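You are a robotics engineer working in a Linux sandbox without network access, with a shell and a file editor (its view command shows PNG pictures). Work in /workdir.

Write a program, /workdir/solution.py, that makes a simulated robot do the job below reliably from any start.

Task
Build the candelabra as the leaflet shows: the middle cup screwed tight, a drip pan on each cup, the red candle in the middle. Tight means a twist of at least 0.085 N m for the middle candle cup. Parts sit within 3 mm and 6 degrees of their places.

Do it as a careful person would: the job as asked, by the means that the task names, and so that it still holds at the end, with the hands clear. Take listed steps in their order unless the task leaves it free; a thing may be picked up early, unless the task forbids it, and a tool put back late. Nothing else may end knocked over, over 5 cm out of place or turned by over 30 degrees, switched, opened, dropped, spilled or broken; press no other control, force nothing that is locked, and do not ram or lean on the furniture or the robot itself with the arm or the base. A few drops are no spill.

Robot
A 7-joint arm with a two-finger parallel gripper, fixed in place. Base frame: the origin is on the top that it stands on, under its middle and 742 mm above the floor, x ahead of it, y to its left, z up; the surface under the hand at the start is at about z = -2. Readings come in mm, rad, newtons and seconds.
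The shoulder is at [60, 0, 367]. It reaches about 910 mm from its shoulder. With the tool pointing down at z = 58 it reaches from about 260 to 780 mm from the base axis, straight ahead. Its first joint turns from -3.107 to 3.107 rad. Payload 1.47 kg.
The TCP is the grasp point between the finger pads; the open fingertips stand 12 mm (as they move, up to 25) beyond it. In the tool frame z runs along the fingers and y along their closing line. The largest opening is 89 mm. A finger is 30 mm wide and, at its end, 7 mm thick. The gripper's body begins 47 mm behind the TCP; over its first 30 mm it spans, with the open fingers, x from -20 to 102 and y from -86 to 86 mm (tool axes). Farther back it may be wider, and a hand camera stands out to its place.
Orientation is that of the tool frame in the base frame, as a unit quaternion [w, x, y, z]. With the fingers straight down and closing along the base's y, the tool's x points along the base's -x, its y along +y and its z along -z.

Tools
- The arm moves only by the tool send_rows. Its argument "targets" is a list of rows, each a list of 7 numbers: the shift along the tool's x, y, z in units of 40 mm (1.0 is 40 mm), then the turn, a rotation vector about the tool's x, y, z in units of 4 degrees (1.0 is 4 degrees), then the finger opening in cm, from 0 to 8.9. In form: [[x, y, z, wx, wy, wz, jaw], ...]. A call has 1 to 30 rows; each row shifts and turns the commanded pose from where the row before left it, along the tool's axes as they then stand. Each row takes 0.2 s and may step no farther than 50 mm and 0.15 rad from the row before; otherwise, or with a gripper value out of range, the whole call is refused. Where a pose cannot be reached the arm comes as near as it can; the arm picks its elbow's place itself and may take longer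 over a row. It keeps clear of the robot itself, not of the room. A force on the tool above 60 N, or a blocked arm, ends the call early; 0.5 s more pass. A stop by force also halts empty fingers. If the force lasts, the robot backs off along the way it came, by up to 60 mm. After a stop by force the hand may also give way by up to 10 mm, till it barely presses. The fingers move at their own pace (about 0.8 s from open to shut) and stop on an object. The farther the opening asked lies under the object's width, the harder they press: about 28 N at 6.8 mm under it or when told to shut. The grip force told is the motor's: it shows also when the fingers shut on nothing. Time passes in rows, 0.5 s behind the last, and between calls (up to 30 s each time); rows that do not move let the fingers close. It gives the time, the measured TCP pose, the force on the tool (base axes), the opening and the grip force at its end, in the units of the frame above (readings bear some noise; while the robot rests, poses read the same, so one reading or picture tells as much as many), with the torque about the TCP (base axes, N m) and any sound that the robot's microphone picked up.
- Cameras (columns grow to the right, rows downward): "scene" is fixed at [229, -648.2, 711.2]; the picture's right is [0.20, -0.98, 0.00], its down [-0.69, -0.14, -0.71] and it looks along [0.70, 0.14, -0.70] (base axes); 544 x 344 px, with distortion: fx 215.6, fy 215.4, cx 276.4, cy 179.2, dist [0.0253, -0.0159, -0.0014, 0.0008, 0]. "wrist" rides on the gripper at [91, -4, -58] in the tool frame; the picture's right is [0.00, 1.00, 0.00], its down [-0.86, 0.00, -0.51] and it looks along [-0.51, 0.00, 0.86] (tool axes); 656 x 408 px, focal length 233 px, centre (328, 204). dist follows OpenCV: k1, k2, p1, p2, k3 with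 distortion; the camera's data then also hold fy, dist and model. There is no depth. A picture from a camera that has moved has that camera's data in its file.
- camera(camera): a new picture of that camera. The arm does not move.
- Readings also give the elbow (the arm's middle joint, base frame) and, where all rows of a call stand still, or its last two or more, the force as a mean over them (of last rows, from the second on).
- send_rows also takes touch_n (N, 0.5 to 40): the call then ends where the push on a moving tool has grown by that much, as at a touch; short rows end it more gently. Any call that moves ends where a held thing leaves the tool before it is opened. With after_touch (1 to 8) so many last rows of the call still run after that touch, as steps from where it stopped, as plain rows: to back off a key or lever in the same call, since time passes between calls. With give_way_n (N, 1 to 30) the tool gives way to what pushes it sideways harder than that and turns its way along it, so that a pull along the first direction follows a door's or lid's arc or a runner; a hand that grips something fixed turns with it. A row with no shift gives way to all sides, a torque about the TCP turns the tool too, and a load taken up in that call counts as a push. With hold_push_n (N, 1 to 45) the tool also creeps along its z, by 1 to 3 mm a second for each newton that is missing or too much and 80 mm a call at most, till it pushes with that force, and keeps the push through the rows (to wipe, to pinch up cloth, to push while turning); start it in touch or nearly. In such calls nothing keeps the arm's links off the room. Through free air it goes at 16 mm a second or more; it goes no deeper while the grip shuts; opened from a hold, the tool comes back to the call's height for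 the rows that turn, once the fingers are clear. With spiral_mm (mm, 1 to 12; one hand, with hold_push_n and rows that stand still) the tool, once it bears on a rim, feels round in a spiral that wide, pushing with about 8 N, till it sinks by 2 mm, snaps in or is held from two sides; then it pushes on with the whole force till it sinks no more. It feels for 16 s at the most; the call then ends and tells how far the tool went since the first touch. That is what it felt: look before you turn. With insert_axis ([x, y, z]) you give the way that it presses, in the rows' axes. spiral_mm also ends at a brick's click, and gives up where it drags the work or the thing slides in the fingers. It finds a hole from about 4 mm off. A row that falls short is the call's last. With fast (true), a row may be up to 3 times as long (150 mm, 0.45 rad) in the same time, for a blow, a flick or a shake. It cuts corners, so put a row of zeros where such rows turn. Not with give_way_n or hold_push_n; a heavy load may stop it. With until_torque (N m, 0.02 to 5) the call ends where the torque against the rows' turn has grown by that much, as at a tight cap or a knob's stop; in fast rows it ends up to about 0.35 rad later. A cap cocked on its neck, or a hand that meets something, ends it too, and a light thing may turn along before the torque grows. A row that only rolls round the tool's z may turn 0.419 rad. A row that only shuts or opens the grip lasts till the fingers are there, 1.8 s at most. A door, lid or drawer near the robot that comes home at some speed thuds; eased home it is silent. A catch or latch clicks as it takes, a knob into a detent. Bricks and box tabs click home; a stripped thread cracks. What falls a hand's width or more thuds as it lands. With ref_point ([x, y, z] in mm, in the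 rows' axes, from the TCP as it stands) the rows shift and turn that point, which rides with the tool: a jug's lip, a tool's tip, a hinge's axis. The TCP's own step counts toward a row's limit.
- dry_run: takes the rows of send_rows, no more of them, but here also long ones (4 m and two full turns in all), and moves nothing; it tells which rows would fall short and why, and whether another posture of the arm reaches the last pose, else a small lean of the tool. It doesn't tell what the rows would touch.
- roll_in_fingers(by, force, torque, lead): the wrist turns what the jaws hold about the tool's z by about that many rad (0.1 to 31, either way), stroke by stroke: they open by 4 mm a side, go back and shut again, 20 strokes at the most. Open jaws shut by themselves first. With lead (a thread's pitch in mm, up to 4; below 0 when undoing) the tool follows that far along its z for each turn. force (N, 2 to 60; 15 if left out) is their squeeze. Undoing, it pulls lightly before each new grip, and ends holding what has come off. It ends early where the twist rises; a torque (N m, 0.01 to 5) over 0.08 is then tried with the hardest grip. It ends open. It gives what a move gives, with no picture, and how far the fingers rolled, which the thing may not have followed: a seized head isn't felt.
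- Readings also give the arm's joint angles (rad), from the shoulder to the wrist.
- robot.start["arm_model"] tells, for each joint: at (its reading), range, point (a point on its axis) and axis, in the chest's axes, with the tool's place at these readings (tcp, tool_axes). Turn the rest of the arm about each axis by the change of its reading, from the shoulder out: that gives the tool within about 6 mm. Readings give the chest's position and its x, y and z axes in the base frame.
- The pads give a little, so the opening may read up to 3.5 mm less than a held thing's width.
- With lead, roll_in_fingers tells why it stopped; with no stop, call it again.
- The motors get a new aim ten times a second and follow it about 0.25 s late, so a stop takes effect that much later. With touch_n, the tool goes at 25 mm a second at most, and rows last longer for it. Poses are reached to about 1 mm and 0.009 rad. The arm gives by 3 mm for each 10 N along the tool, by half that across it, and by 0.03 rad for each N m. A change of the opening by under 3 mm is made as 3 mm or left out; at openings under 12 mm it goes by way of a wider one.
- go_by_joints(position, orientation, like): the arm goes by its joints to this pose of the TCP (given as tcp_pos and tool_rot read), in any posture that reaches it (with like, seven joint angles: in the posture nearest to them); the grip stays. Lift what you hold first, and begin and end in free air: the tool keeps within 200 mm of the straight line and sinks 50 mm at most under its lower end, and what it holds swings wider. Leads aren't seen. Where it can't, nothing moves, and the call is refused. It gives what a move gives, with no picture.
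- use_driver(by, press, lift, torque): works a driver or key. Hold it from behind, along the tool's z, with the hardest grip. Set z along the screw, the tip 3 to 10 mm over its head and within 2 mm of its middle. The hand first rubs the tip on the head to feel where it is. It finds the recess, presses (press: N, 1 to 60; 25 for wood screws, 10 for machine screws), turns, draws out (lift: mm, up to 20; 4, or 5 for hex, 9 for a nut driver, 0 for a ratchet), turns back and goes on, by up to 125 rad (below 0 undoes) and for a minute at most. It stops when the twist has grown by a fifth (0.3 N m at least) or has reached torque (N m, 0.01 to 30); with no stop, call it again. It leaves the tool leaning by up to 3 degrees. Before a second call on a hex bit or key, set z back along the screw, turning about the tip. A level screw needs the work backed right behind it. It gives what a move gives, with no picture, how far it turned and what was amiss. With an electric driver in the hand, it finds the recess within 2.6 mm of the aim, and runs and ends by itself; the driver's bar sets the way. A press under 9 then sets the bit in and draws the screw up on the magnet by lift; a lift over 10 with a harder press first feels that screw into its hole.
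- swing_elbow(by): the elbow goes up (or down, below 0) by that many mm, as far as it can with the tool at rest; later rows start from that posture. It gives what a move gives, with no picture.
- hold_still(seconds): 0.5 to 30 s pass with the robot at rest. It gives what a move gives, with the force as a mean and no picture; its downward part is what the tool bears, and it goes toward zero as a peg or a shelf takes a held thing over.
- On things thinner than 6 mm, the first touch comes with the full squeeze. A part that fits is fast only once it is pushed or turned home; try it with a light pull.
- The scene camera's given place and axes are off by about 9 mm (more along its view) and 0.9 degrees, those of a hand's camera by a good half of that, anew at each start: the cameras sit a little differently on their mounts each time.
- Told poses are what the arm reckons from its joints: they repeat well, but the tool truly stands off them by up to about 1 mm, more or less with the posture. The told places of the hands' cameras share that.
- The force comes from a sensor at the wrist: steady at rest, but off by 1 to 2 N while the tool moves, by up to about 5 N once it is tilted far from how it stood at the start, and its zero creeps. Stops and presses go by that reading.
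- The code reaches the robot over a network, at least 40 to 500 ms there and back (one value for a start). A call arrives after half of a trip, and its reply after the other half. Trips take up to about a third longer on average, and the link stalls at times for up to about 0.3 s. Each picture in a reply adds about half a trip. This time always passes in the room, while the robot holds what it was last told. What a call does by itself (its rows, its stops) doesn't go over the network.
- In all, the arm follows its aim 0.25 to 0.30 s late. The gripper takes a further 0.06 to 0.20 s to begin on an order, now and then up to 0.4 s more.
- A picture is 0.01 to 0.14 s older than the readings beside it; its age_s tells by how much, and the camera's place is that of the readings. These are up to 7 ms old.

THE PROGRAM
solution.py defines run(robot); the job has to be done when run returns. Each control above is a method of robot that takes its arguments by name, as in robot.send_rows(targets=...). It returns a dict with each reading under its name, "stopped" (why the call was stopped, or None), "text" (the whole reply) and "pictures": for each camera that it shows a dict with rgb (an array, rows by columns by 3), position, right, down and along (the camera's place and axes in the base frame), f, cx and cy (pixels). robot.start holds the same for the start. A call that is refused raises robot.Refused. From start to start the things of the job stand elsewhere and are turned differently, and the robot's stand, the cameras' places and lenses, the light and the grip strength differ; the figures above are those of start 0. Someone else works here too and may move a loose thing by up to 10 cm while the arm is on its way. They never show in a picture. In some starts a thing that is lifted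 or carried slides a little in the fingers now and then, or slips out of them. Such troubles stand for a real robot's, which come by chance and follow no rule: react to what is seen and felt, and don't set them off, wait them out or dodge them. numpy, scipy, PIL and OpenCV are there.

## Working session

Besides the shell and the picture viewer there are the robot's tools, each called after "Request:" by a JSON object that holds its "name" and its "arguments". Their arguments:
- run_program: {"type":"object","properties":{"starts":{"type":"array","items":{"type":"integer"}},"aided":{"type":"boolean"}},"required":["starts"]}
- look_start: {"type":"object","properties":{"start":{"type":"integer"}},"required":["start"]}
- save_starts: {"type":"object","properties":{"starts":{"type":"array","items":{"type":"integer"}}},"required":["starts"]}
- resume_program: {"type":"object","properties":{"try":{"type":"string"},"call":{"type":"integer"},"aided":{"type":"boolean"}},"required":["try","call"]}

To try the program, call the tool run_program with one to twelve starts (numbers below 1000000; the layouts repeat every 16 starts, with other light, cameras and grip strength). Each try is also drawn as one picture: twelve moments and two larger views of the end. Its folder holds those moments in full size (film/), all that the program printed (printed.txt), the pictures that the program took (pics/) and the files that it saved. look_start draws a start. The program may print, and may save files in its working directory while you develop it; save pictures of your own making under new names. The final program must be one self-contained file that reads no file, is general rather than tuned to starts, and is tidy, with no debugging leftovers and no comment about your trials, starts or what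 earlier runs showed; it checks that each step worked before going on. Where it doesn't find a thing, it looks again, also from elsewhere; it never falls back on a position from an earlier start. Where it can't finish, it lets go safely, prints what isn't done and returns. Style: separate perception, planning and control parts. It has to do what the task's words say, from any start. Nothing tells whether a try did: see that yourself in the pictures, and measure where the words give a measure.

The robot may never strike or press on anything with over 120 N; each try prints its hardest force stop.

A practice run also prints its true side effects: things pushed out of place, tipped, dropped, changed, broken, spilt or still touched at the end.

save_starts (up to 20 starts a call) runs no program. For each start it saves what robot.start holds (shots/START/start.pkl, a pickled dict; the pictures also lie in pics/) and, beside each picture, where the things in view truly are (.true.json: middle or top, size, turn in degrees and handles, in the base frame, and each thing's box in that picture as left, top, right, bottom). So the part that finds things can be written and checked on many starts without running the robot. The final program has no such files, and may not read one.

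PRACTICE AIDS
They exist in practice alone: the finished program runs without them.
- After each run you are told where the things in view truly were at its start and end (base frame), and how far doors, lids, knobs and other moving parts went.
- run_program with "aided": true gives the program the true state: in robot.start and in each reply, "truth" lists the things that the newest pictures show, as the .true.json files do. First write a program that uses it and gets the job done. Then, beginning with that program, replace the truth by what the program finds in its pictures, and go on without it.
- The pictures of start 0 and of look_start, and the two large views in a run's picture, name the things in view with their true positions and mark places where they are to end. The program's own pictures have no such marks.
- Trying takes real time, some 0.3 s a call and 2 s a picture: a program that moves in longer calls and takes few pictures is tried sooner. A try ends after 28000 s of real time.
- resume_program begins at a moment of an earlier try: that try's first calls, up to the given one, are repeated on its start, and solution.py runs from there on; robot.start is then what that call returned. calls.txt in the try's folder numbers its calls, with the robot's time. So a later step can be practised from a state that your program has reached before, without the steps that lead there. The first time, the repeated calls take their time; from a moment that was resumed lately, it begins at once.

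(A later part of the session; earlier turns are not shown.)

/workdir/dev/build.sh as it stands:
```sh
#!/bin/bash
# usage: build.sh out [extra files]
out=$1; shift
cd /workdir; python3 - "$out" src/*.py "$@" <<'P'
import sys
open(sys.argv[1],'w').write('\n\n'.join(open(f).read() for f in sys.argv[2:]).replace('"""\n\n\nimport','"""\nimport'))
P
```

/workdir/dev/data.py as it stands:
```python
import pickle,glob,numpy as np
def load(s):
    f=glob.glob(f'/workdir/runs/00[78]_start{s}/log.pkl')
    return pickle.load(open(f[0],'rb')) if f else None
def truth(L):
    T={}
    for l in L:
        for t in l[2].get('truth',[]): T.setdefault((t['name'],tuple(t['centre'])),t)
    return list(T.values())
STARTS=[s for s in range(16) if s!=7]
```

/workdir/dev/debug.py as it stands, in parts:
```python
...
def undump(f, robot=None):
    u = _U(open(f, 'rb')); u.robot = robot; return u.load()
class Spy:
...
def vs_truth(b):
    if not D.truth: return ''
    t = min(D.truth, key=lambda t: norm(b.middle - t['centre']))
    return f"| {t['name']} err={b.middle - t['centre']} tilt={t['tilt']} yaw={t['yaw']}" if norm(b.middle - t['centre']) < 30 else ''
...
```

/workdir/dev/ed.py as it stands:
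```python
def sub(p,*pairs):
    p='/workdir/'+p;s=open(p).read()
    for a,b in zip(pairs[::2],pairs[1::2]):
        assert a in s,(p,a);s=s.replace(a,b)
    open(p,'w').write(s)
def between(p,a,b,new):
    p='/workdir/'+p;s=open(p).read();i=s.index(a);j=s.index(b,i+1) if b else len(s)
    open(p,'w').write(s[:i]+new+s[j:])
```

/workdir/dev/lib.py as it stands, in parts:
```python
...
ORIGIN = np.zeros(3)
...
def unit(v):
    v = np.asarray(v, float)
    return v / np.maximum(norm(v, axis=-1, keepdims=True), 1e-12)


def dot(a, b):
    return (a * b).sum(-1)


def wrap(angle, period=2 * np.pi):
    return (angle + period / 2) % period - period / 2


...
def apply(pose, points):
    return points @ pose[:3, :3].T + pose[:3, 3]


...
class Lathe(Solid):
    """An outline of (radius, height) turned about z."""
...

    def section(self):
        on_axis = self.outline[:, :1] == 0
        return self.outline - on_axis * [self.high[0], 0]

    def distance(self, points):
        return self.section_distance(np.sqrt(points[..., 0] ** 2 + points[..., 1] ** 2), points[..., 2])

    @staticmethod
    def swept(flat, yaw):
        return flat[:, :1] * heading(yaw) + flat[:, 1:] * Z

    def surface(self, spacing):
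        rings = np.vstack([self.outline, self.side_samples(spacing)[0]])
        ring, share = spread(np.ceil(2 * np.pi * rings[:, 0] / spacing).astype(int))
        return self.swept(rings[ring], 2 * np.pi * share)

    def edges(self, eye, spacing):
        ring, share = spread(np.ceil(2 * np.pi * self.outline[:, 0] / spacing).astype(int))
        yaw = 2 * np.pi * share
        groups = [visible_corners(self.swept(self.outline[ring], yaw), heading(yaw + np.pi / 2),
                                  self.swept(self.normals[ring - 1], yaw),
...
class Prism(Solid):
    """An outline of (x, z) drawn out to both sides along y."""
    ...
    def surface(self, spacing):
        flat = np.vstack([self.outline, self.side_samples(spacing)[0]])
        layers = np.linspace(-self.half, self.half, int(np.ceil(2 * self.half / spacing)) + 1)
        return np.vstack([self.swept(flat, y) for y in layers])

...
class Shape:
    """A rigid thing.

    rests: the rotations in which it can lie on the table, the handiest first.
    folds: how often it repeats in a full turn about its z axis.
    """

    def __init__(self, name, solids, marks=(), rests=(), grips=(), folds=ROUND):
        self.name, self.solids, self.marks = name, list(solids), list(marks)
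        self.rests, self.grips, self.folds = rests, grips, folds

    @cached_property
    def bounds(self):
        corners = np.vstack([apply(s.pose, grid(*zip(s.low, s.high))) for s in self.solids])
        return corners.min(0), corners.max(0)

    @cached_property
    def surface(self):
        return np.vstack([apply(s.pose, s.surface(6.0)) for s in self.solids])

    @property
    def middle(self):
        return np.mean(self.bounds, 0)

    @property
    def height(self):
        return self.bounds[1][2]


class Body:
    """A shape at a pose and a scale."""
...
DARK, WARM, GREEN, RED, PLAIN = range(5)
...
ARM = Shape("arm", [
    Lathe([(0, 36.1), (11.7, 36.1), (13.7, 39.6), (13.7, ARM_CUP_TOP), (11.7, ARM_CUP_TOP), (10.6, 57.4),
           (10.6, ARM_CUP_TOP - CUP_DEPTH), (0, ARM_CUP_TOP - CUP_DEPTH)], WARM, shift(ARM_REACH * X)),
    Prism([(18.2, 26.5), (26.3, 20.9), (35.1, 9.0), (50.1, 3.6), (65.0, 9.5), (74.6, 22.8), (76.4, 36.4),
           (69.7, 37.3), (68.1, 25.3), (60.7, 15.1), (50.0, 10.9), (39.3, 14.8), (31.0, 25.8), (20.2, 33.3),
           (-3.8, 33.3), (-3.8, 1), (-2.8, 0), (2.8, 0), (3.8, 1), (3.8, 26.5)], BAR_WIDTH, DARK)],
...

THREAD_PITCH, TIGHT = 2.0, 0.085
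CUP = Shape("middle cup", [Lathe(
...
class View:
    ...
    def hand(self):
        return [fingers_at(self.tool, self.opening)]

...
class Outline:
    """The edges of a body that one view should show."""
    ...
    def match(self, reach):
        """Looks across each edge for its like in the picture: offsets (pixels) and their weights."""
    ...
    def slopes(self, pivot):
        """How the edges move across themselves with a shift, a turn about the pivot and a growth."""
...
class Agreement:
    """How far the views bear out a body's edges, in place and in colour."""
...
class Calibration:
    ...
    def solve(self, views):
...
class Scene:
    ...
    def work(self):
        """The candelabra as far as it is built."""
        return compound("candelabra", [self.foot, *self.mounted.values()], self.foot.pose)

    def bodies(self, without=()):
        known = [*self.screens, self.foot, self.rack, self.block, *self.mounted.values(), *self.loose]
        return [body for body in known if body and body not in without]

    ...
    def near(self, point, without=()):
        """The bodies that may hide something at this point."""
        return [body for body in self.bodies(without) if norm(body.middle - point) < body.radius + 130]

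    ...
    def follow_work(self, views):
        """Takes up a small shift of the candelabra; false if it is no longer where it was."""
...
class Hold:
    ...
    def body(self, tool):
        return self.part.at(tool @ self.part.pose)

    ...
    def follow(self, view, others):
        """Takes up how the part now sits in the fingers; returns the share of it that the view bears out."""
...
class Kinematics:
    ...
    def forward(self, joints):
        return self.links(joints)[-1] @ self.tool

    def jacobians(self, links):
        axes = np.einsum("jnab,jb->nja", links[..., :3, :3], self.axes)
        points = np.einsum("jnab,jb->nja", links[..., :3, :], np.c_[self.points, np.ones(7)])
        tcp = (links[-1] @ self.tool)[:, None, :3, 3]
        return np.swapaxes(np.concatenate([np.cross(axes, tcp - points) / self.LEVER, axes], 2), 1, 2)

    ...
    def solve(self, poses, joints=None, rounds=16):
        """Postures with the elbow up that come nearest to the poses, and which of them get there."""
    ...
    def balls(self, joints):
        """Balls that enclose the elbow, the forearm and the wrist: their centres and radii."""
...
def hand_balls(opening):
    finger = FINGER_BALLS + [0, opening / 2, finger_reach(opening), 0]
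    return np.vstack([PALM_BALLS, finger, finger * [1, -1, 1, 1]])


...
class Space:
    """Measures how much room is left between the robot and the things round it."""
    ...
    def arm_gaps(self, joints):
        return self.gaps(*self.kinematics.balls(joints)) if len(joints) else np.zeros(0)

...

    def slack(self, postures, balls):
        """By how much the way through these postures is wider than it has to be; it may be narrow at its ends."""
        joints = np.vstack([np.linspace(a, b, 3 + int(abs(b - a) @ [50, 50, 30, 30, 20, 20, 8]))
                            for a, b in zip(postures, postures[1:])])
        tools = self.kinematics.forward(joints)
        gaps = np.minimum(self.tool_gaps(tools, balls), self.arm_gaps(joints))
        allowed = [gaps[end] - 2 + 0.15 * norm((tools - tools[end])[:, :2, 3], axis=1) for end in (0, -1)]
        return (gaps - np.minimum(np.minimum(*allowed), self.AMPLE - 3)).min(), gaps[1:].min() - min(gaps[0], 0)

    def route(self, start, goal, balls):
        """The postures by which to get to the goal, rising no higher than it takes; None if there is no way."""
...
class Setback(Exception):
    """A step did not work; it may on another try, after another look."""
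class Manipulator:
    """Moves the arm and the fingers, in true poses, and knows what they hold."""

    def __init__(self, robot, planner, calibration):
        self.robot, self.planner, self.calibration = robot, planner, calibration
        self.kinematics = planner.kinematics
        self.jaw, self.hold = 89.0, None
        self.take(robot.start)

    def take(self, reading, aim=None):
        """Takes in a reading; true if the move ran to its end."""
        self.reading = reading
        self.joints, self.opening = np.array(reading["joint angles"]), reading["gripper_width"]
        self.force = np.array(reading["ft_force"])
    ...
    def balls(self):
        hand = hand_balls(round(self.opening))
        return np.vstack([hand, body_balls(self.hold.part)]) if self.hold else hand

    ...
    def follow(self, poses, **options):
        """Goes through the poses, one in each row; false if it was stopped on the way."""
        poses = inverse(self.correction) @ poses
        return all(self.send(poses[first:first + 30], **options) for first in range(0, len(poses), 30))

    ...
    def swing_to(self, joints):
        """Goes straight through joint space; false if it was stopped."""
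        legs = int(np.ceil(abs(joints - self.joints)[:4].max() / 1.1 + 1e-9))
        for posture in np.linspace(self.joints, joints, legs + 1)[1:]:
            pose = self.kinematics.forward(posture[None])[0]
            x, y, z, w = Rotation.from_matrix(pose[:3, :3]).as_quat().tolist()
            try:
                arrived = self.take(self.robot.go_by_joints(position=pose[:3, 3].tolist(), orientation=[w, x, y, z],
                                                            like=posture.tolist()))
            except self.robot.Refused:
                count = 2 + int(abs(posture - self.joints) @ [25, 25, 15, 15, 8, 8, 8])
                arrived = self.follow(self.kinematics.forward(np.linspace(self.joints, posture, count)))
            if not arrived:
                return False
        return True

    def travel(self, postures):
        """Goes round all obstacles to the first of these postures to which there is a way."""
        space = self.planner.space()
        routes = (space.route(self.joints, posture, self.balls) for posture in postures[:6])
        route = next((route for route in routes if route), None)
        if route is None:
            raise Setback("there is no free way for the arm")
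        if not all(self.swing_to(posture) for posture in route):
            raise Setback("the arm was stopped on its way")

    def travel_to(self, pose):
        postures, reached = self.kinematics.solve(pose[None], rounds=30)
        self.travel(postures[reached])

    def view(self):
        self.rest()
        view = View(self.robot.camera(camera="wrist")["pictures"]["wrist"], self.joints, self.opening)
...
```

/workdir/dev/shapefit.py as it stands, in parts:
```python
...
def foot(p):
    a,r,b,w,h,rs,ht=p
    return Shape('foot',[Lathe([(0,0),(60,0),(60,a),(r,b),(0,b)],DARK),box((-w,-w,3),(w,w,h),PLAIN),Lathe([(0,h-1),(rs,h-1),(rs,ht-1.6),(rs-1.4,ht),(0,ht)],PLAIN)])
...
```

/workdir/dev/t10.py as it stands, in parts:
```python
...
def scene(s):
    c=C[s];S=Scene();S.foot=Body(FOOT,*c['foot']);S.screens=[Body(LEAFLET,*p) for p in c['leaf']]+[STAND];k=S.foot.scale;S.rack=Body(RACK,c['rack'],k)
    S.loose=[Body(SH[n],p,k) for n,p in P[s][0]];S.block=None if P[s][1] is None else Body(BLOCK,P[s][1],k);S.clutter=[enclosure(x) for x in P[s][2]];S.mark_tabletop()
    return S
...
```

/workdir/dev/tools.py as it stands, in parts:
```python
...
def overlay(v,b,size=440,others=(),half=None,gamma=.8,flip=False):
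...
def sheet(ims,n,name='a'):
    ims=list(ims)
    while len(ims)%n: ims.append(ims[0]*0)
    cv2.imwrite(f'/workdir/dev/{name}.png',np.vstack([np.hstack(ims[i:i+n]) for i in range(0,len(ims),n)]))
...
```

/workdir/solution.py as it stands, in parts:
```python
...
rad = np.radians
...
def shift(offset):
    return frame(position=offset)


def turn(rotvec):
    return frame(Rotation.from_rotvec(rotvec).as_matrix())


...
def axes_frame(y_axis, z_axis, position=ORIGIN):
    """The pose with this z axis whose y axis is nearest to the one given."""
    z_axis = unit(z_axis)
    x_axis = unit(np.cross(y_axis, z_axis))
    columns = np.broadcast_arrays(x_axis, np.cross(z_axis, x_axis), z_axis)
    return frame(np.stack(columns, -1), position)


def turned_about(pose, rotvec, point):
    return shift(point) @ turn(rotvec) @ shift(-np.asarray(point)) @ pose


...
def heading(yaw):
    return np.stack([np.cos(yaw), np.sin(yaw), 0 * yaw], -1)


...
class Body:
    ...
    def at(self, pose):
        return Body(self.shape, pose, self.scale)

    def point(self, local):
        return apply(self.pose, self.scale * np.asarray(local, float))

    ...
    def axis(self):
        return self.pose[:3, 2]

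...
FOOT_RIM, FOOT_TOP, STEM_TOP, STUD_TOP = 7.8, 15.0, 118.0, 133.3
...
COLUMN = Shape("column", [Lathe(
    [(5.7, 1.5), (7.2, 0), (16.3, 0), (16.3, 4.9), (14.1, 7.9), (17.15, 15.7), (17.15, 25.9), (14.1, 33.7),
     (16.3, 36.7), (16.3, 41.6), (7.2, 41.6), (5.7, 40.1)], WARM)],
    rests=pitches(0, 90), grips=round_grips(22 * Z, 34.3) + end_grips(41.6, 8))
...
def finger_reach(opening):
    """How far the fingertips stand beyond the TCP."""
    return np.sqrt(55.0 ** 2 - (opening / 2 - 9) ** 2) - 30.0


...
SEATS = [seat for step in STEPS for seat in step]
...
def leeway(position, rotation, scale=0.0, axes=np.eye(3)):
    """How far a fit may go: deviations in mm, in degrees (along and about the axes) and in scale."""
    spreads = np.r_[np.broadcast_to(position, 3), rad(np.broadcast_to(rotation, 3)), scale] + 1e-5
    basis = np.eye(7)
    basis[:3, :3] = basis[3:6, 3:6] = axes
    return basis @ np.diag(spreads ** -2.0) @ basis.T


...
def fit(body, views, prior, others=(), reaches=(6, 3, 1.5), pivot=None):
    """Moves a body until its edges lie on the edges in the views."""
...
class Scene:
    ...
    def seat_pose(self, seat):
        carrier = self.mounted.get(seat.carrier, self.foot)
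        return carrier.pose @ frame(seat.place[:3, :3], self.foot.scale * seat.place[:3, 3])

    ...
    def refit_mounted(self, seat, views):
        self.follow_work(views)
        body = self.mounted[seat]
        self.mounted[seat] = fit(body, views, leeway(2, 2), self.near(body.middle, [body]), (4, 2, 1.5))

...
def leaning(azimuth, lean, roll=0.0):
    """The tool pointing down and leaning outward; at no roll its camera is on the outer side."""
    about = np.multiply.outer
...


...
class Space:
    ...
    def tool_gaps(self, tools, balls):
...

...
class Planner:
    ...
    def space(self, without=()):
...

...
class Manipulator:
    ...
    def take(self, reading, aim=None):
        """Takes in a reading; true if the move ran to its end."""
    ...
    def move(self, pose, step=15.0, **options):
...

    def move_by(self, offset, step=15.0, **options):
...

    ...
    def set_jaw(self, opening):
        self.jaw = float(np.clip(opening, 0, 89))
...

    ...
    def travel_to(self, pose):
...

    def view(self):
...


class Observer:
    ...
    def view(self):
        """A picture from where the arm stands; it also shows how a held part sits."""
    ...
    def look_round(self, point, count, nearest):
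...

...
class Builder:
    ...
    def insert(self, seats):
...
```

Request:
{"name": "resume_program", "arguments": {"try": "012_start11", "call": 94, "aided": true}}

```text
start 11: the program ran to its end; ended at 256 s after 70 calls; force stops 0; side effects: none; picture: runs/013_start11/film.png
truly, at the start (base frame, mm): candelabra foot middle [455.0, -108.0, 68.0], turned -135.0 degrees; wooden column middle [624.0, -30.0, 20.0], turned 140.0 degrees; brass hub middle [558.0, 27.0, 14.0], turned 150.0 degrees; candle arm middle [716.0, -230.0, 33.0], turned 175.0 degrees; candle arm middle [826.0, -216.0, 30.0], turned 121.0 degrees; candle arm middle [692.0, -373.0, 30.0], turned -174.0 degrees; candle arm middle [540.0, -376.0, 30.0], turned 95.0 degrees; flanged wooden collar middle [499.0, -297.0, 14.0], turned 161.0 degrees; drip pan middle [413.0, 52.0, 7.0], turned -5.0 degrees; green candle middle [292.0, 25.0, 59.0], turned 105.0 degrees; drip pan middle [454.0, 219.0, 7.0], turned 124.0 degrees; green candle middle [236.0, 97.0, 59.0], turned 180.0 degrees; drip pan middle [389.0, 270.0, 7.0], turned -79.0 degrees; green candle middle [208.0, 133.0, 59.0], turned -37.0 degrees; drip pan middle [450.0, 136.0, 7.0], turned 20.0 degrees; green candle middle [319.0, -11.0, 59.0], turned -118.0 degrees
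truly, at the end (base frame, mm): candelabra foot middle [476.0, -107.0, 68.0], turned 169.0 degrees; wooden column middle [476.0, -107.0, 36.0], turned -42.0 degrees; brass hub middle [558.0, 27.0, 14.0], turned 150.0 degrees; candle arm middle [716.0, -230.0, 33.0], turned 175.0 degrees; candle arm middle [826.0, -216.0, 30.0], turned 121.0 degrees; candle arm middle [692.0, -373.0, 30.0], turned -174.0 degrees; candle arm middle [540.0, -376.0, 30.0], turned 95.0 degrees; flanged wooden collar middle [499.0, -297.0, 14.0], turned 161.0 degrees; drip pan middle [413.0, 52.0, 7.0], turned -5.0 degrees; green candle middle [292.0, 25.0, 59.0], turned 105.0 degrees; drip pan middle [454.0, 219.0, 7.0], turned 124.0 degrees; green candle middle [236.0, 97.0, 59.0], turned 180.0 degrees; drip pan middle [389.0, 270.0, 7.0], turned -79.0 degrees; green candle middle [208.0, 133.0, 59.0], turned -37.0 degrees; drip pan middle [450.0, 136.0, 7.0], turned 20.0 degrees; green candle middle [319.0, -11.0, 59.0], turned -118.0 degrees
start [0.5 1.1] [-0.1 -0.4 15.3] | wooden column err=[-0.49  1.32 -0.41] tilt=1 yaw=36.0
press -100 [-0.7 -1.7  1.6] [ 0.07 -0.39  6.  ]
| wooden column err=[-0.49  1.32 -0.41] tilt=1 yaw=36.0
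after [1.3 1.1] [ 0.4  0.6 15.9] | wooden column err=[ -2.67 -10.68   0.22] tilt=2 yaw=33.0
press 170 [-0.6 -0.1 -7.5] [ 2.39 -0.13 45.3 ]
| wooden column err=[ -6.67  -3.68 -21.78] tilt=24 yaw=-24.0
after [1.  1.4] [-0.1  0.9 16.9] | wooden column err=[-21.3    1.68   1.18] tilt=1 yaw=-43.0
press 80 [-0.7  0.   0.9] [0.57 0.18 0.23]
| wooden column err=[-21.3    1.68   1.18] tilt=1 yaw=-42.0
after [0.9 2.1] [-0.4  0.9 17.6] | wooden column err=[-21.67   1.97   1.92] tilt=1 yaw=-42.0
```

```bash
cd /workdir && cat > dev/e9.py <<'E'
def run(robot):
    r = Spy(robot); b = undump('/workdir/runs/012_start11/v/state94.pkl', r); arm, S, ob = b.arm, b.scene, b.observer
    arm.take(r.hold_still(seconds=0.5)); seat = SEATS[0]
    def meas(tag):
        V = ob.look_round(S.mounted[seat].middle, 2, 150); S.refit_mounted(seat, V); c = S.mounted[seat]
        print(tag, np.degrees(c.axis[:2]).round(1), (c.position - S.foot.position).round(1), vs_truth(c))
    def one(tag):
        v = ob.view(); c = S.mounted[seat]; c = fit(c, [v], leeway((1, 1, .2), 3), [S.foot], (3, 1.5, 1.5))
        print(tag, arm.force, np.degrees(c.axis[:2]).round(1), (c.position - S.foot.position).round(1), vs_truth(c))
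    for az in (-100, 170):
        d = heading(rad(az)); arm.set_jaw(0)
        p = S.foot.point((FOOT_TOP + COLUMN.height) * Z) + 11 * d
        tool = shift(p) @ turn(rad(25) * np.cross(Z, d)) @ axes_frame(np.cross(-Z, d), -Z) @ shift([15, 0, -finger_reach(0)])
        print('gap', b.planner.space().tool_gaps(shift(np.outer([10, 25, 40], Z)) @ tool, arm.balls))
        if b.planner.space().tool_gaps(shift(np.outer([10, 25, 40], Z)) @ tool, arm.balls).min() < 3: continue
        arm.travel_to(shift(40 * Z) @ tool); arm.move(shift(8 * Z) @ tool, touch_n=5); arm.move(shift(-6 * Z) @ tool, 0.5, touch_n=2)
        arm.move_by(-1.5 * Z); one('press'); print((arm.tool - tool)[:3, 3])
        arm.move_by(40 * Z); arm.set_jaw(89); meas('after')
    for lift in (0, 2):
        c = S.foot.at(S.seat_pose(seat)); tool = shift(c.point(24 * Z)) @ leaning(0.0, rad(45)) @ shift([0, 0, 10 - finger_reach(35)])
        arm.set_jaw(52); print('gap', b.planner.space().tool_gaps(tool @ shift(np.outer([0, -25, -60], Z)), arm.balls))
        arm.travel_to(tool @ shift(-60 * Z)); arm.move(tool, 4, touch_n=4); arm.set_jaw(25); one('gripped')
        if lift: arm.move_by(lift * Z); one('lifted')
        arm.set_jaw(52); one('open'); arm.move(tool @ shift(-60 * Z)); meas('after')
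E
dev/build.sh solution.py dev/debug.py dev/e9.py
```

```text
(no output)
```

Request:
{"name": "resume_program", "arguments": {"try": "012_start11", "call": 94, "aided": true}}

```text
start 11: the program crashed; ended at 181 s after 21 calls; force stops 0; side effects: the hand isn't clear of candle foot; picture: runs/014_start11/film.png
truly, at the start (base frame, mm): candelabra foot middle [455.0, -108.0, 68.0], turned -135.0 degrees; wooden column middle [624.0, -30.0, 20.0], turned 140.0 degrees; brass hub middle [558.0, 27.0, 14.0], turned 150.0 degrees; candle arm middle [716.0, -230.0, 33.0], turned 175.0 degrees; candle arm middle [826.0, -216.0, 30.0], turned 121.0 degrees; candle arm middle [692.0, -373.0, 30.0], turned -174.0 degrees; candle arm middle [540.0, -376.0, 30.0], turned 95.0 degrees; flanged wooden collar middle [499.0, -297.0, 14.0], turned 161.0 degrees; drip pan middle [413.0, 52.0, 7.0], turned -5.0 degrees; green candle middle [292.0, 25.0, 59.0], turned 105.0 degrees; drip pan middle [454.0, 219.0, 7.0], turned 124.0 degrees; green candle middle [236.0, 97.0, 59.0], turned 180.0 degrees; drip pan middle [389.0, 270.0, 7.0], turned -79.0 degrees; green candle middle [208.0, 133.0, 59.0], turned -37.0 degrees; drip pan middle [450.0, 136.0, 7.0], turned 20.0 degrees; green candle middle [319.0, -11.0, 59.0], turned -118.0 degrees
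truly, at the end (base frame, mm): candelabra foot middle [455.0, -108.0, 68.0], turned -135.0 degrees; wooden column middle [455.0, -108.0, 36.0], turned 33.0 degrees; brass hub middle [558.0, 27.0, 14.0], turned 150.0 degrees; candle arm middle [716.0, -230.0, 33.0], turned 175.0 degrees; candle arm middle [826.0, -216.0, 30.0], turned 121.0 degrees; candle arm middle [692.0, -373.0, 30.0], turned -174.0 degrees; candle arm middle [540.0, -376.0, 30.0], turned 95.0 degrees; flanged wooden collar middle [499.0, -297.0, 14.0], turned 161.0 degrees; drip pan middle [413.0, 52.0, 7.0], turned -5.0 degrees; green candle middle [292.0, 25.0, 59.0], turned 105.0 degrees; drip pan middle [454.0, 219.0, 7.0], turned 124.0 degrees; green candle middle [236.0, 97.0, 59.0], turned 180.0 degrees; drip pan middle [389.0, 270.0, 7.0], turned -79.0 degrees; green candle middle [208.0, 133.0, 59.0], turned -37.0 degrees; drip pan middle [450.0, 136.0, 7.0], turned 20.0 degrees; green candle middle [319.0, -11.0, 59.0], turned -118.0 degrees
gap [5.01 5.01 5.01]
press [-0.1 -0.1  2.7] [-0.1  0.4] [ 0.3 -0.8 15.7] | wooden column err=[-0.15  0.64  0.04] tilt=2 yaw=33.0
[-0.54 -0.31  2.03]
after [0.3 1.4] [ 0.2 -0.6 15.3] | wooden column err=[-0.17  1.2  -0.37] tilt=2 yaw=33.0
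gap [5.14 5.14 5.14]
Traceback (most recent call last):
  File "solution.py", line 2252, in run
    arm.travel_to(shift(40 * Z) @ tool); arm.move(shift(8 * Z) @ tool, touch_n=5); arm.move(shift(-6 * Z) @ tool, 0.5, touch_n=2)
    ~~~~~~~~~~~~~^^^^^^^^^^^^^^^^^^^^^^
  File "solution.py", line 1906, in travel_to
    self.travel(postures[reached])
    ~~~~~~~~~~~^^^^^^^^^^^^^^^^^^^
  File "solution.py", line 1900, in travel
    raise Setback("there is no free way for the arm")
<run_path>.Setback: there is no free way for the arm
```

```bash
cd /workdir && python3 - <<'E'
import sys;sys.path.insert(0,'dev')
from ed import *
sub('dev/e9.py','for az in (-100, 170):','for az in ():','for lift in (0, 2):','for lift in (0, 2, 0, 1, 2, 3):',"if lift: arm.move_by(lift * Z); one('lifted')","if lift: arm.move_by(lift * Z); arm.move(turned_about(arm.aim, 0.15 * Z, c.position)); one('lifted')")
E
dev/build.sh solution.py dev/debug.py dev/e9.py
```

```text
(no output)
```

Request:
{"name": "resume_program", "arguments": {"try": "012_start11", "call": 94, "aided": true}}

```text
start 11: the program crashed; ended at 159 s after 3 calls; force stops 1, the hardest at 185 N; side effects: candle foot is still touched; picture: runs/015_start11/film.png
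truly, at the start (base frame, mm): candelabra foot middle [455.0, -108.0, 68.0], turned -135.0 degrees; wooden column middle [624.0, -30.0, 20.0], turned 140.0 degrees; brass hub middle [558.0, 27.0, 14.0], turned 150.0 degrees; candle arm middle [716.0, -230.0, 33.0], turned 175.0 degrees; candle arm middle [826.0, -216.0, 30.0], turned 121.0 degrees; candle arm middle [692.0, -373.0, 30.0], turned -174.0 degrees; candle arm middle [540.0, -376.0, 30.0], turned 95.0 degrees; flanged wooden collar middle [499.0, -297.0, 14.0], turned 161.0 degrees; drip pan middle [413.0, 52.0, 7.0], turned -5.0 degrees; green candle middle [292.0, 25.0, 59.0], turned 105.0 degrees; drip pan middle [454.0, 219.0, 7.0], turned 124.0 degrees; green candle middle [236.0, 97.0, 59.0], turned 180.0 degrees; drip pan middle [389.0, 270.0, 7.0], turned -79.0 degrees; green candle middle [208.0, 133.0, 59.0], turned -37.0 degrees; drip pan middle [450.0, 136.0, 7.0], turned 20.0 degrees; green candle middle [319.0, -11.0, 59.0], turned -118.0 degrees
truly, at the end (base frame, mm): candelabra foot middle [438.0, -108.0, 73.0], turned -134.0 degrees; wooden column middle [441.0, -107.0, 42.0], turned 35.0 degrees; brass hub middle [558.0, 27.0, 14.0], turned 150.0 degrees; candle arm middle [716.0, -230.0, 33.0], turned 175.0 degrees; candle arm middle [826.0, -216.0, 30.0], turned 121.0 degrees; candle arm middle [692.0, -373.0, 30.0], turned -174.0 degrees; candle arm middle [540.0, -376.0, 30.0], turned 95.0 degrees; flanged wooden collar middle [499.0, -297.0, 14.0], turned 161.0 degrees; drip pan middle [413.0, 52.0, 7.0], turned -5.0 degrees; green candle middle [292.0, 25.0, 59.0], turned 105.0 degrees; green candle middle [236.0, 97.0, 59.0], turned 180.0 degrees; green candle middle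 [208.0, 133.0, 59.0], turned -37.0 degrees; drip pan middle [450.0, 136.0, 7.0], turned 20.0 degrees; green candle middle [319.0, -11.0, 59.0], turned -118.0 degrees; drip pan middle [338.0, 169.0, 7.0], turned 130.0 degrees; red candle middle [264.0, 61.0, 59.0], turned 43.0 degrees
gap [-1.25  9.92 25.  ]
Traceback (most recent call last):
  File "solution.py", line 2258, in run
    arm.travel_to(tool @ shift(-60 * Z)); arm.move(tool, 4, touch_n=4); arm.set_jaw(25); one('gripped')
    ~~~~~~~~~~~~~^^^^^^^^^^^^^^^^^^^^^^^
  File "solution.py", line 1906, in travel_to
    self.travel(postures[reached])
    ~~~~~~~~~~~^^^^^^^^^^^^^^^^^^^
  File "solution.py", line 1902, in travel
    raise Setback("the arm was stopped on its way")
<run_path>.Setback: the arm was stopped on its way
```

```bash
cd /workdir && cat runs/015_start11/log.txt | cut -c1-400; cat > dev/t13.py <<'E'
import sys;sys.path.insert(0,'/workdir/dev')
from tools import *
b=undump('/workdir/runs/012_start11/v/state94.pkl');arm,S=b.arm,b.scene;K=arm.kinematics
c = S.foot.at(S.seat_pose(SEATS[0])); tool = shift(c.point(24 * Z)) @ leaning(0.0, rad(45)) @ shift([0, 0, 10 - finger_reach(35)])
q,ok=K.solve((tool @ shift(-60 * Z))[None],rounds=30);sp=b.planner.space();B=hand_balls(52)
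R=sp.route(arm.joints,q[0],B);print(arm.joints,K.forward(arm.joints[None])[0,:3,3])
for r in R: print(r,K.forward(r[None])[0,:3,3])
print(sp.slack([arm.joints,*R],B))
P=[arm.joints,*R]
for a,c in zip(P,P[1:]):
    J=np.linspace(a,c,15);T=K.forward(J);print(sp.tool_gaps(T,B));print(T[:,:3,3].T)
E
cd dev && timeout 100 python3 t13.py
```

```text
[1]     hold  t=156 p=[497.3 -95.8 165.1] F=[-0.3 -0.2  0.7] w=50.8   
[2]     send n=1 sum=[ 0. -0. -0.]  t=157 p=[497.3 -95.8 165.1] F=[-0.5 -0.3  0.5] w=50.8   
[3]     go_b dq=1.09 dp=84.1 t=159 p=[480.6 -94.2  64.5] F=[ 4.7 -0.1  3.6] w=50.8 the force on the tool passed its limit at 185 N (the readings are from after the stop); the commanded pose is now the measured one  
[-0.06  0.24 -0.03  2.26 -0.49  0.77  0.56] [497.16 -95.97 164.84]
[-0.65  0.71  0.02  2.91 -0.46 -1.19 -0.31] [ 402.   -106.72   91.54]
(np.float64(2.0), np.float64(-32.00444405555725))
[ 25.    24.77  22.58  16.29  -0.62 -10.21 -11.6  -15.33 -13.56  -7.21  -6.01  -4.33  -0.35  14.62  25.  ]
[[ 497.16  497.5   496.08  493.14  488.91  483.6   477.38  470.4   462.75  454.46  445.54  435.94  425.56  414.29  402.  ]
 [ -95.97  -97.5   -98.14  -98.03  -97.34  -96.27  -95.06  -93.95  -93.19  -93.01  -93.63  -95.21  -97.88 -101.71 -106.72]
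 [ 164.84  140.08  117.95   98.66   82.4    69.31   59.45   52.87   49.54   49.4    52.33   58.2    66.82   78.01   91.54]]
```

View /workdir/runs/015_start11/film.png

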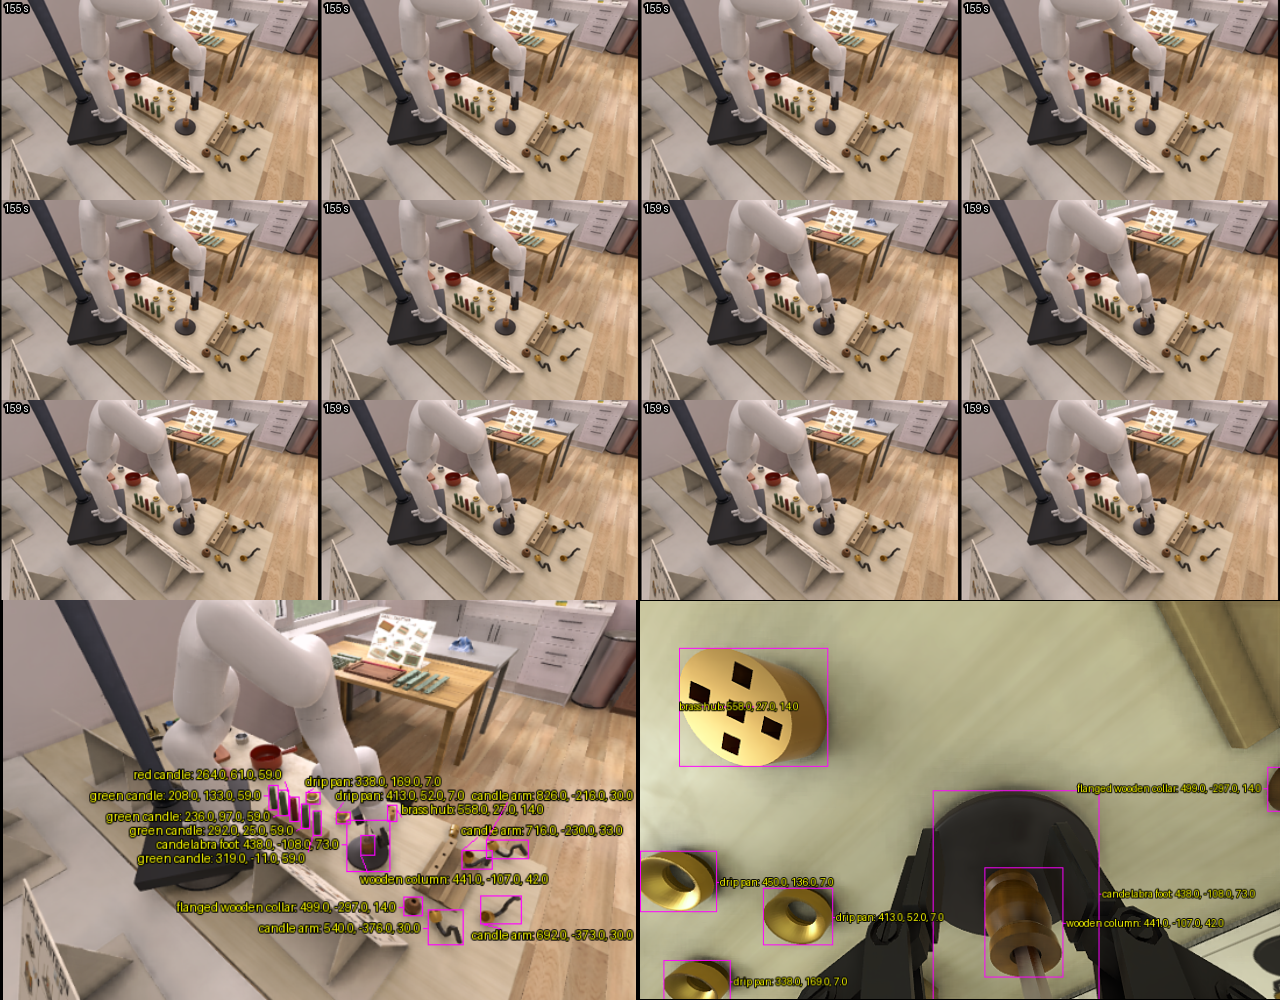

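```bash
cd /workdir
python3 - <<'E'
import sys;sys.path.insert(0,'dev')
from ed import *
between('src/42_space.py','    def slack(',None,'''    def sweep(self, start, goal, balls):
        """The room round the hand and the room round the arm along a straight way through joint space."""
        joints = self.kinematics.between(start, goal)
        return np.array([self.tool_gaps(self.kinematics.forward(joints), balls), self.arm_gaps(joints)])

    def climb(self, joints, balls, level):
        """A posture with the hand above this level, on the way to which it comes near nothing new; None if there is none."""
        tool = self.kinematics.forward(joints[None])[0]
        lift = level - (apply(tool, balls[:, :3])[:, 2] - balls[:, 3]).min()
        if lift < 2:
            return joints
        slants = np.vstack([ORIGIN, -tool[:3, 2] * [1, 1, 0], 0.6 * heading(np.arange(6) * np.pi / 3)])
        postures = self.kinematics.solve(shift(lift * (Z + slants)) @ tool, joints, 10)[0]
        postures[:, 6] = (wrap(postures[:, 6] - joints[6]) + joints[6]).clip(self.kinematics.low[6], self.kinematics.high[6])
        for posture in postures:
            gaps = self.sweep(joints, posture, balls)
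            if (gaps.min(1) >= np.minimum(gaps[:, 0] - 1.5, 8)).all():
                return posture
        return None

    def route(self, start, goal, balls, floor):
        """Two postures, over the start and over the goal, between which the hand can cruise above this floor."""
        if self.sweep(goal, goal, balls).min() < 1:
            return None
        airspace = Space(self.kinematics, floor, self.obstacles)
        for level in floor + np.array([15, 40, 70, 110, 160, 220]):
            up, down = (self.climb(end, balls, level) for end in (start, goal))
            if up is not None and down is not None:
                gaps = airspace.sweep(up, down, balls)
                if (gaps.min(1) >= np.clip(gaps[:, [0, -1]].min(1) - 3, self.LEAST, 20)).all():
                    return up, down
        return None
''')
sub('src/40_kinematics.py','''    def jacobians(''','''    @staticmethod
    def between(start, goal):
        """Postures along a straight way through joint space, some 15 mm of the hand's way apart."""
        return np.linspace(start, goal, 2 + int(abs(goal - start) @ [50, 50, 30, 30, 20, 20, 8]))

    def jacobians(''')
between('src/50_manipulator.py','            except self.robot.Refused:','    def travel_to','''            except self.robot.Refused:
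                arrived = self.follow(self.kinematics.forward(self.kinematics.between(self.joints, posture)))
            if not arrived:
                return False
        return True

    def travel(self, postures):
        """Goes to the first of these postures to which there is a way: briskly above all things, then gently down."""
        space, floor = self.planner.space(), self.planner.scene.skyline
        for goal in postures[:6]:
            if route := space.route(self.joints, goal, self.balls, floor):
                break
        else:
            raise Setback("there is no free way for the arm")
        if not all(self.swing_to(posture) for posture in route if posture is not self.joints):
            raise Setback("the arm was stopped on its way")
        if route[1] is not goal:
            above = self.aim
            if not self.follow(self.kinematics.forward(self.kinematics.between(route[1], goal)[1:]), touch_n=self.GUARD):
                self.move(above)
                raise Setback("the hand met something")

''')
sub('src/50_manipulator.py','''knows what they hold."""

''','''knows what they hold."""

    GUARD = 5.0

''')
sub('src/36_scene.py','''    def bodies(self''','''    @property
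    def skyline(self):
        """The height of the tallest thing that could be shifted about."""
        return self.work.surface[:, 2].max()

    def bodies(self''')
sub('src/22_parts.py','THREAD_PITCH, TIGHT = 2.0','THREAD_PITCH, TIGHT = 1.0')
sub('dev/e9.py','leaning(0.0, rad(45))','leaning(rad(-90), rad(40))')
E
dev/build.sh solution.py dev/debug.py dev/e9.py; dev/build.sh dev/lib.py dev/debug.py; grep -h REFUSED runs/012*/log.txt | cut -c1-300 | head -8
cat > dev/t13.py <<'E'
import sys;sys.path.insert(0,'/workdir/dev')
from tools import *
b=undump('/workdir/runs/012_start11/v/state94.pkl');arm,S=b.arm,b.scene;K=arm.kinematics
for az,l in ((0,45),(-90,40)):
    c = S.foot.at(S.seat_pose(SEATS[0])); tool = shift(c.point(24 * Z)) @ leaning(rad(az), rad(l)) @ shift([0, 0, 10 - finger_reach(35)])
    q,ok=K.solve((tool @ shift(-60 * Z))[None],rounds=30);sp=b.planner.space();B=hand_balls(52);t=time.time()
    print(ok,sp.route(arm.joints,q[0],B,S.skyline),time.time()-t,sp.tool_gaps(tool[None],B), K.low,K.high)
E
cd dev; timeout 100 python3 t13.py
```

```text
[267] REFUSED go_by_joints it found no way there; nothing moved
[341] REFUSED go_by_joints it found no way there; nothing moved
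[266] REFUSED go_by_joints it found no way there; nothing moved
[109] REFUSED go_by_joints it found no way there; nothing moved
[215] REFUSED go_by_joints it found no way there; nothing moved
[ True] None 0.030713558197021484 [-1.25] [-2.97 -1.94 -2.97  0.56 -2.97 -1.58 -2.97] [2.97 1.98 2.97 3.08 2.97 3.03 2.97]
[ True] (array([-0.07,  0.15, -0.01,  2.24, -0.45,  0.87,  0.5 ]), array([ 0.17,  0.09, -0.  ,  2.41, -0.86,  0.99,  2.36])) 0.05868816375732422 [1.39] [-2.97 -1.94 -2.97  0.56 -2.97 -1.58 -2.97] [2.97 1.98 2.97 3.08 2.97 3.03 2.97]
```

Request:
{"name": "resume_program", "arguments": {"try": "012_start11", "call": 94, "aided": true}}

```text
start 11: the program ran to its end; ended at 388 s after 149 calls; force stops 0; side effects: none; picture: runs/016_start11/film.png
truly, at the start (base frame, mm): candelabra foot middle [455.0, -108.0, 68.0], turned -135.0 degrees; wooden column middle [624.0, -30.0, 20.0], turned 140.0 degrees; brass hub middle [558.0, 27.0, 14.0], turned 150.0 degrees; candle arm middle [716.0, -230.0, 33.0], turned 175.0 degrees; candle arm middle [826.0, -216.0, 30.0], turned 121.0 degrees; candle arm middle [692.0, -373.0, 30.0], turned -174.0 degrees; candle arm middle [540.0, -376.0, 30.0], turned 95.0 degrees; flanged wooden collar middle [499.0, -297.0, 14.0], turned 161.0 degrees; drip pan middle [413.0, 52.0, 7.0], turned -5.0 degrees; green candle middle [292.0, 25.0, 59.0], turned 105.0 degrees; drip pan middle [454.0, 219.0, 7.0], turned 124.0 degrees; green candle middle [236.0, 97.0, 59.0], turned 180.0 degrees; drip pan middle [389.0, 270.0, 7.0], turned -79.0 degrees; green candle middle [208.0, 133.0, 59.0], turned -37.0 degrees; drip pan middle [450.0, 136.0, 7.0], turned 20.0 degrees; green candle middle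 [319.0, -11.0, 59.0], turned -118.0 degrees
truly, at the end (base frame, mm): candelabra foot middle [455.0, -108.0, 68.0], turned -135.0 degrees; wooden column middle [456.0, -108.0, 36.0], turned 67.0 degrees; brass hub middle [558.0, 27.0, 14.0], turned 150.0 degrees; candle arm middle [716.0, -230.0, 33.0], turned 175.0 degrees; candle arm middle [826.0, -216.0, 30.0], turned 121.0 degrees; candle arm middle [692.0, -373.0, 30.0], turned -174.0 degrees; candle arm middle [540.0, -376.0, 30.0], turned 95.0 degrees; flanged wooden collar middle [499.0, -297.0, 14.0], turned 161.0 degrees; drip pan middle [413.0, 52.0, 7.0], turned -5.0 degrees; green candle middle [292.0, 25.0, 59.0], turned 105.0 degrees; drip pan middle [454.0, 219.0, 7.0], turned 124.0 degrees; green candle middle [236.0, 97.0, 59.0], turned 180.0 degrees; drip pan middle [389.0, 270.0, 7.0], turned -79.0 degrees; green candle middle [208.0, 133.0, 59.0], turned -37.0 degrees; drip pan middle [450.0, 136.0, 7.0], turned 20.0 degrees; green candle middle [319.0, -11.0, 59.0], turned -118.0 degrees
gap [ 1.39  9.39 25.  ]
gripped [-0.6  0.1  1.1] [0.1 1.6] [-0.4 -0.7 15.7] | wooden column err=[0.19 1.14 0.05] tilt=1 yaw=36.0
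open [-0.5  0.2  0.9] [0.1 1.7] [-0.4 -0.8 15.7] | wooden column err=[0.24 1.09 0.04] tilt=1 yaw=36.0
after [0.7 1.4] [-0.5 -0.5 15.3] | wooden column err=[ 0.33  1.28 -0.4 ] tilt=1 yaw=36.0
gap [ 1.39 10.16 25.  ]
gripped [-0.5 -0.4  1.2] [0.4 1.5] [ 0.1 -0.9 15.3] | wooden column err=[-0.1   0.97 -0.39] tilt=1 yaw=35.0
lifted [-0.5  0.2  0.3] [-0.2  1.2] [-0.4 -0.7 15.3] | wooden column err=[ 0.2   1.09 -1.37] tilt=1 yaw=43.0
open [-0.4 -0.2  0.7] [-0.1  1.2] [-0.2 -0.6 15.3] | wooden column err=[ 0.38  1.17 -0.36] tilt=1 yaw=44.0
after [0.5 1.4] [-0.6 -0.5 15.1] | wooden column err=[ 0.09  1.1  -0.56] tilt=1 yaw=44.0
gap [ 1.39  9.91 25.  ]
gripped [-0.3  0.1  0.7] [0.5 1.3] [ 0.4 -0.4 15.2] | wooden column err=[ 0.07  0.16 -0.51] tilt=1 yaw=45.0
open [-0.3  0.2  0.5] [0.3 1.5] [ 0.6 -0.6 15.2] | wooden column err=[ 0.2   1.11 -0.47] tilt=1 yaw=45.0
after [0.6 1.4] [-0.  -0.6 15.4] | wooden column err=[ 0.19  1.21 -0.31] tilt=1 yaw=45.0
gap [ 1.39  9.91 25.  ]
gripped [-0.4 -0.4  0.6] [0.1 1.3] [-0.1 -0.7 15.4] | wooden column err=[-0.04  1.05 -0.32] tilt=1 yaw=45.0
lifted [-0.4 -0.2  0.6] [-0.2  1.3] [ 0.2 -0.6 15.4] | wooden column err=[ 0.12  0.2  -1.27] tilt=1 yaw=54.0
open [-0.3 -0.3  0.7] [0.2 1.6] [ 0.  -0.7 15.4] | wooden column err=[ 0.08  1.19 -0.32] tilt=2 yaw=54.0
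after [0.8 1.4] [-0.1 -0.5 15.3] | wooden column err=[ 0.17  1.13 -0.4 ] tilt=2 yaw=54.0
gap [ 1.39  9.65 25.  ]
gripped [-0.2  0.1  1.1] [0.1 1.5] [ 0.4 -0.7 15.3] | wooden column err=[ 0.42  1.04 -0.36] tilt=1 yaw=53.0
lifted [-0.7 -0.9  0.7] [-0.7  1.2] [ 0.2 -0.5 15.3] | wooden column err=[-0.12  0.13 -2.36] tilt=1 yaw=62.0
open [-0.9  0.1  1.1] [-0.1  1.7] [ 0.3 -0.8 15.3] | wooden column err=[ 0.17  1.01 -0.4 ] tilt=2 yaw=60.0
after [0.7 1.8] [-0.5 -0.7 14.9] | wooden column err=[-0.16  1.14 -0.75] tilt=2 yaw=60.0
gap [ 1.39 10.16 25.  ]
gripped [-0.4 -0.1  1. ] [0.4 1.2] [ 0.2 -0.9 15. ] | wooden column err=[-0.56  0.76 -0.7 ] tilt=1 yaw=59.0
lifted [-0.4  0.3  0.5] [0.3 1.1] [ 0.2 -1.  15. ] | wooden column err=[-0.59  0.61 -2.73] tilt=1 yaw=68.0
open [-0.3  0.4  1. ] [0.  1.5] [ 0.5 -0.8 15. ] | wooden column err=[-0.44  0.93 -0.66] tilt=1 yaw=67.0
after [0.7 1.5] [-0.  -0.7 15.4] | wooden column err=[-0.54  1.01 -0.31] tilt=1 yaw=67.0
```

```bash
cd /workdir; cat > dev/sf4.py <<'E'
import sys;sys.path.insert(0,'/workdir/dev')
from tools import *
lib.log=lambda *a:None
# joint fit of the arm's cup profile over close views of mounted arms (pairs of views) and held arms
sets=[]
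for r,pairs in (('012_start11',[(40,41),(48,49),(56,57),(64,65),(72,73)]),('012_start7',[(40,41),(53,54)]),('012_start3',[(45,46),(53,54)])):
    for ns in pairs:
        L=[undump(f'/workdir/runs/{r}/v/{n}.pkl') for n in ns];V=[l[0] for l in L];S=L[-1][1];S.follow_work(V)
        for b in S.mounted.values():
            if b.shape is ARM: sets.append([b,V,S.near(b.middle,[b])])
for r,ns in (('012_start3',(43,44,51,52)),('012_start7',(59,60)),('012_start11',(54,))):
    for n in ns:
        v,S,h,T=undump(f'/workdir/runs/{r}/v/{n}.pkl');v.hand=v.hand[:1];sets.append([h.body(v.tool),[v],[]])
names='reach bot rb zc R top ri zi rr w'.split()
p=np.array([73,36.1,11.7,39.6,13.7,59.4,11.7,55.4,10.6,7.5])
def shape(p):
    reach,bot,rb,zc,R,top,ri,zi,rr,w=p
    return Shape('arm',[Lathe([(0,bot),(rb,bot),(R,zc),(R,top),(ri,top),(rr,zi),(rr,top-18.5),(0,top-18.5)],WARM,shift(reach*X)),Prism(ARM.solids[1].outline,w,DARK)],folds=1)
for it in range(4):
    sh=shape(p);res={}
    for s in sets:
        s[0]=fit(Body(sh,s[0].pose,s[0].scale),s[1],leeway(2,3),s[2],(3,1.5,1.5));b=s[0]
        for v in s[1]:
            o=Outline(v,b,s[2]);off,w=o.match(2.5);loc=(o.points-b.position)@b.pose[:3,:3]/b.scale
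            mm=off*dot(o.points-v.eye,v.camera[:3,2])/v.focal/b.scale;r=np.hypot(loc[:,0]-p[0],loc[:,1])
            rad_dir=unit(np.c_[loc[:,0]-p[0],loc[:,1],0*r])@b.pose[:3,:3].T;sl=o.slopes(b.middle)[:,:3]
            for i in np.flatnonzero(w>.1):
                k=('cup',round(r[i],1),round(loc[i,2],1) if abs(sh.solids[0].outline[:,1]-loc[i,2]).min()<1e-3 else -1) if o.colour[i]==WARM else ('bar',)
                if k[0]=='bar': res.setdefault(k,[]).append((sl[i]@b.pose[:3,1]*np.sign(loc[i,1]),0,off[i]))
                else: res.setdefault(k,[]).append((sl[i]@rad_dir[i],sl[i]@b.axis,off[i]))
    print(it,p, np.mean([Agreement(*s).share for s in sets]))
    sol={}
    for k,a in res.items():
        a=np.array(a)
        if len(a)>60:
            x=optimize.least_squares(lambda x:a[:,:2]@x-a[:,2],[0,0],loss='cauchy',f_scale=.4).x;sol[k]=x
            if it in(0,3):print('  ',k,len(a),x)
    for (i,j) in ((2,1),(4,3),(4,5),(6,5)):
        k=('cup',round(p[i],1),round(p[j],1))
        if k in sol: sol[i,j]=sol[k]
    g=lambda k:sol.get(k,np.zeros(2))
    p[2]+=g((2,1))[0];p[1]+=g((2,1))[1];p[3]+=g((4,3))[1];p[4]+=g((4,5))[0];p[6]+=g((6,5))[0]
sheet([overlay(s[1][0],s[0],460,s[2]) for s in sets[-7:]+sets[:1]],4)
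E
cd dev; timeout 500 python3 sf4.py | sed 's/np.float64//g'
```

```text
0 [73.  36.1 11.7 39.6 13.7 59.4 11.7 55.4 10.6  7.5] 0.7889123071322943
   ('cup', (11.7), (36.1)) 246 [-0.04  0.02]
   ('cup', (13.7), (39.6)) 688 [0.16 0.5 ]
   ('cup', (13.7), (59.4)) 2080 [-0.18  0.05]
   ('cup', (11.7), (59.4)) 1821 [-0.08  0.12]
   ('cup', (10.6), (55.4)) 215 [0.66 3.19]
   ('cup', (13.7), -1) 958 [0.24 0.02]
   ('bar',) 6285 [-0.06  0.  ]
   ('cup', (10.6), (40.9)) 408 [-0.04 -0.1 ]
1 [73.   36.12 11.66 40.1  13.52 59.4  11.62 55.4  10.6   7.5 ] 0.7819154711342685
2 [73.   35.91 11.41 40.49 13.42 59.4  11.57 55.4  10.6   7.5 ] 0.7671495828816314
3 [73.   35.79 11.35 40.47 13.36 59.4  11.55 55.4  10.6   7.5 ] 0.7606703010644338
   ('cup', (11.4), (35.8)) 368 [-0.11 -0.15]
   ('cup', (13.4), (40.5)) 539 [ 0.45 -0.22]
   ('cup', (13.4), (59.4)) 2032 [-0.03  0.03]
   ('cup', (11.5), (59.4)) 1808 [-0.01  0.04]
   ('cup', (13.4), -1) 982 [0.49 0.22]
   ('bar',) 6275 [-0.05  0.  ]
   ('cup', (10.6), (55.4)) 179 [0.64 3.09]
   ('cup', (10.6), (40.9)) 403 [-0.14  0.08]
```

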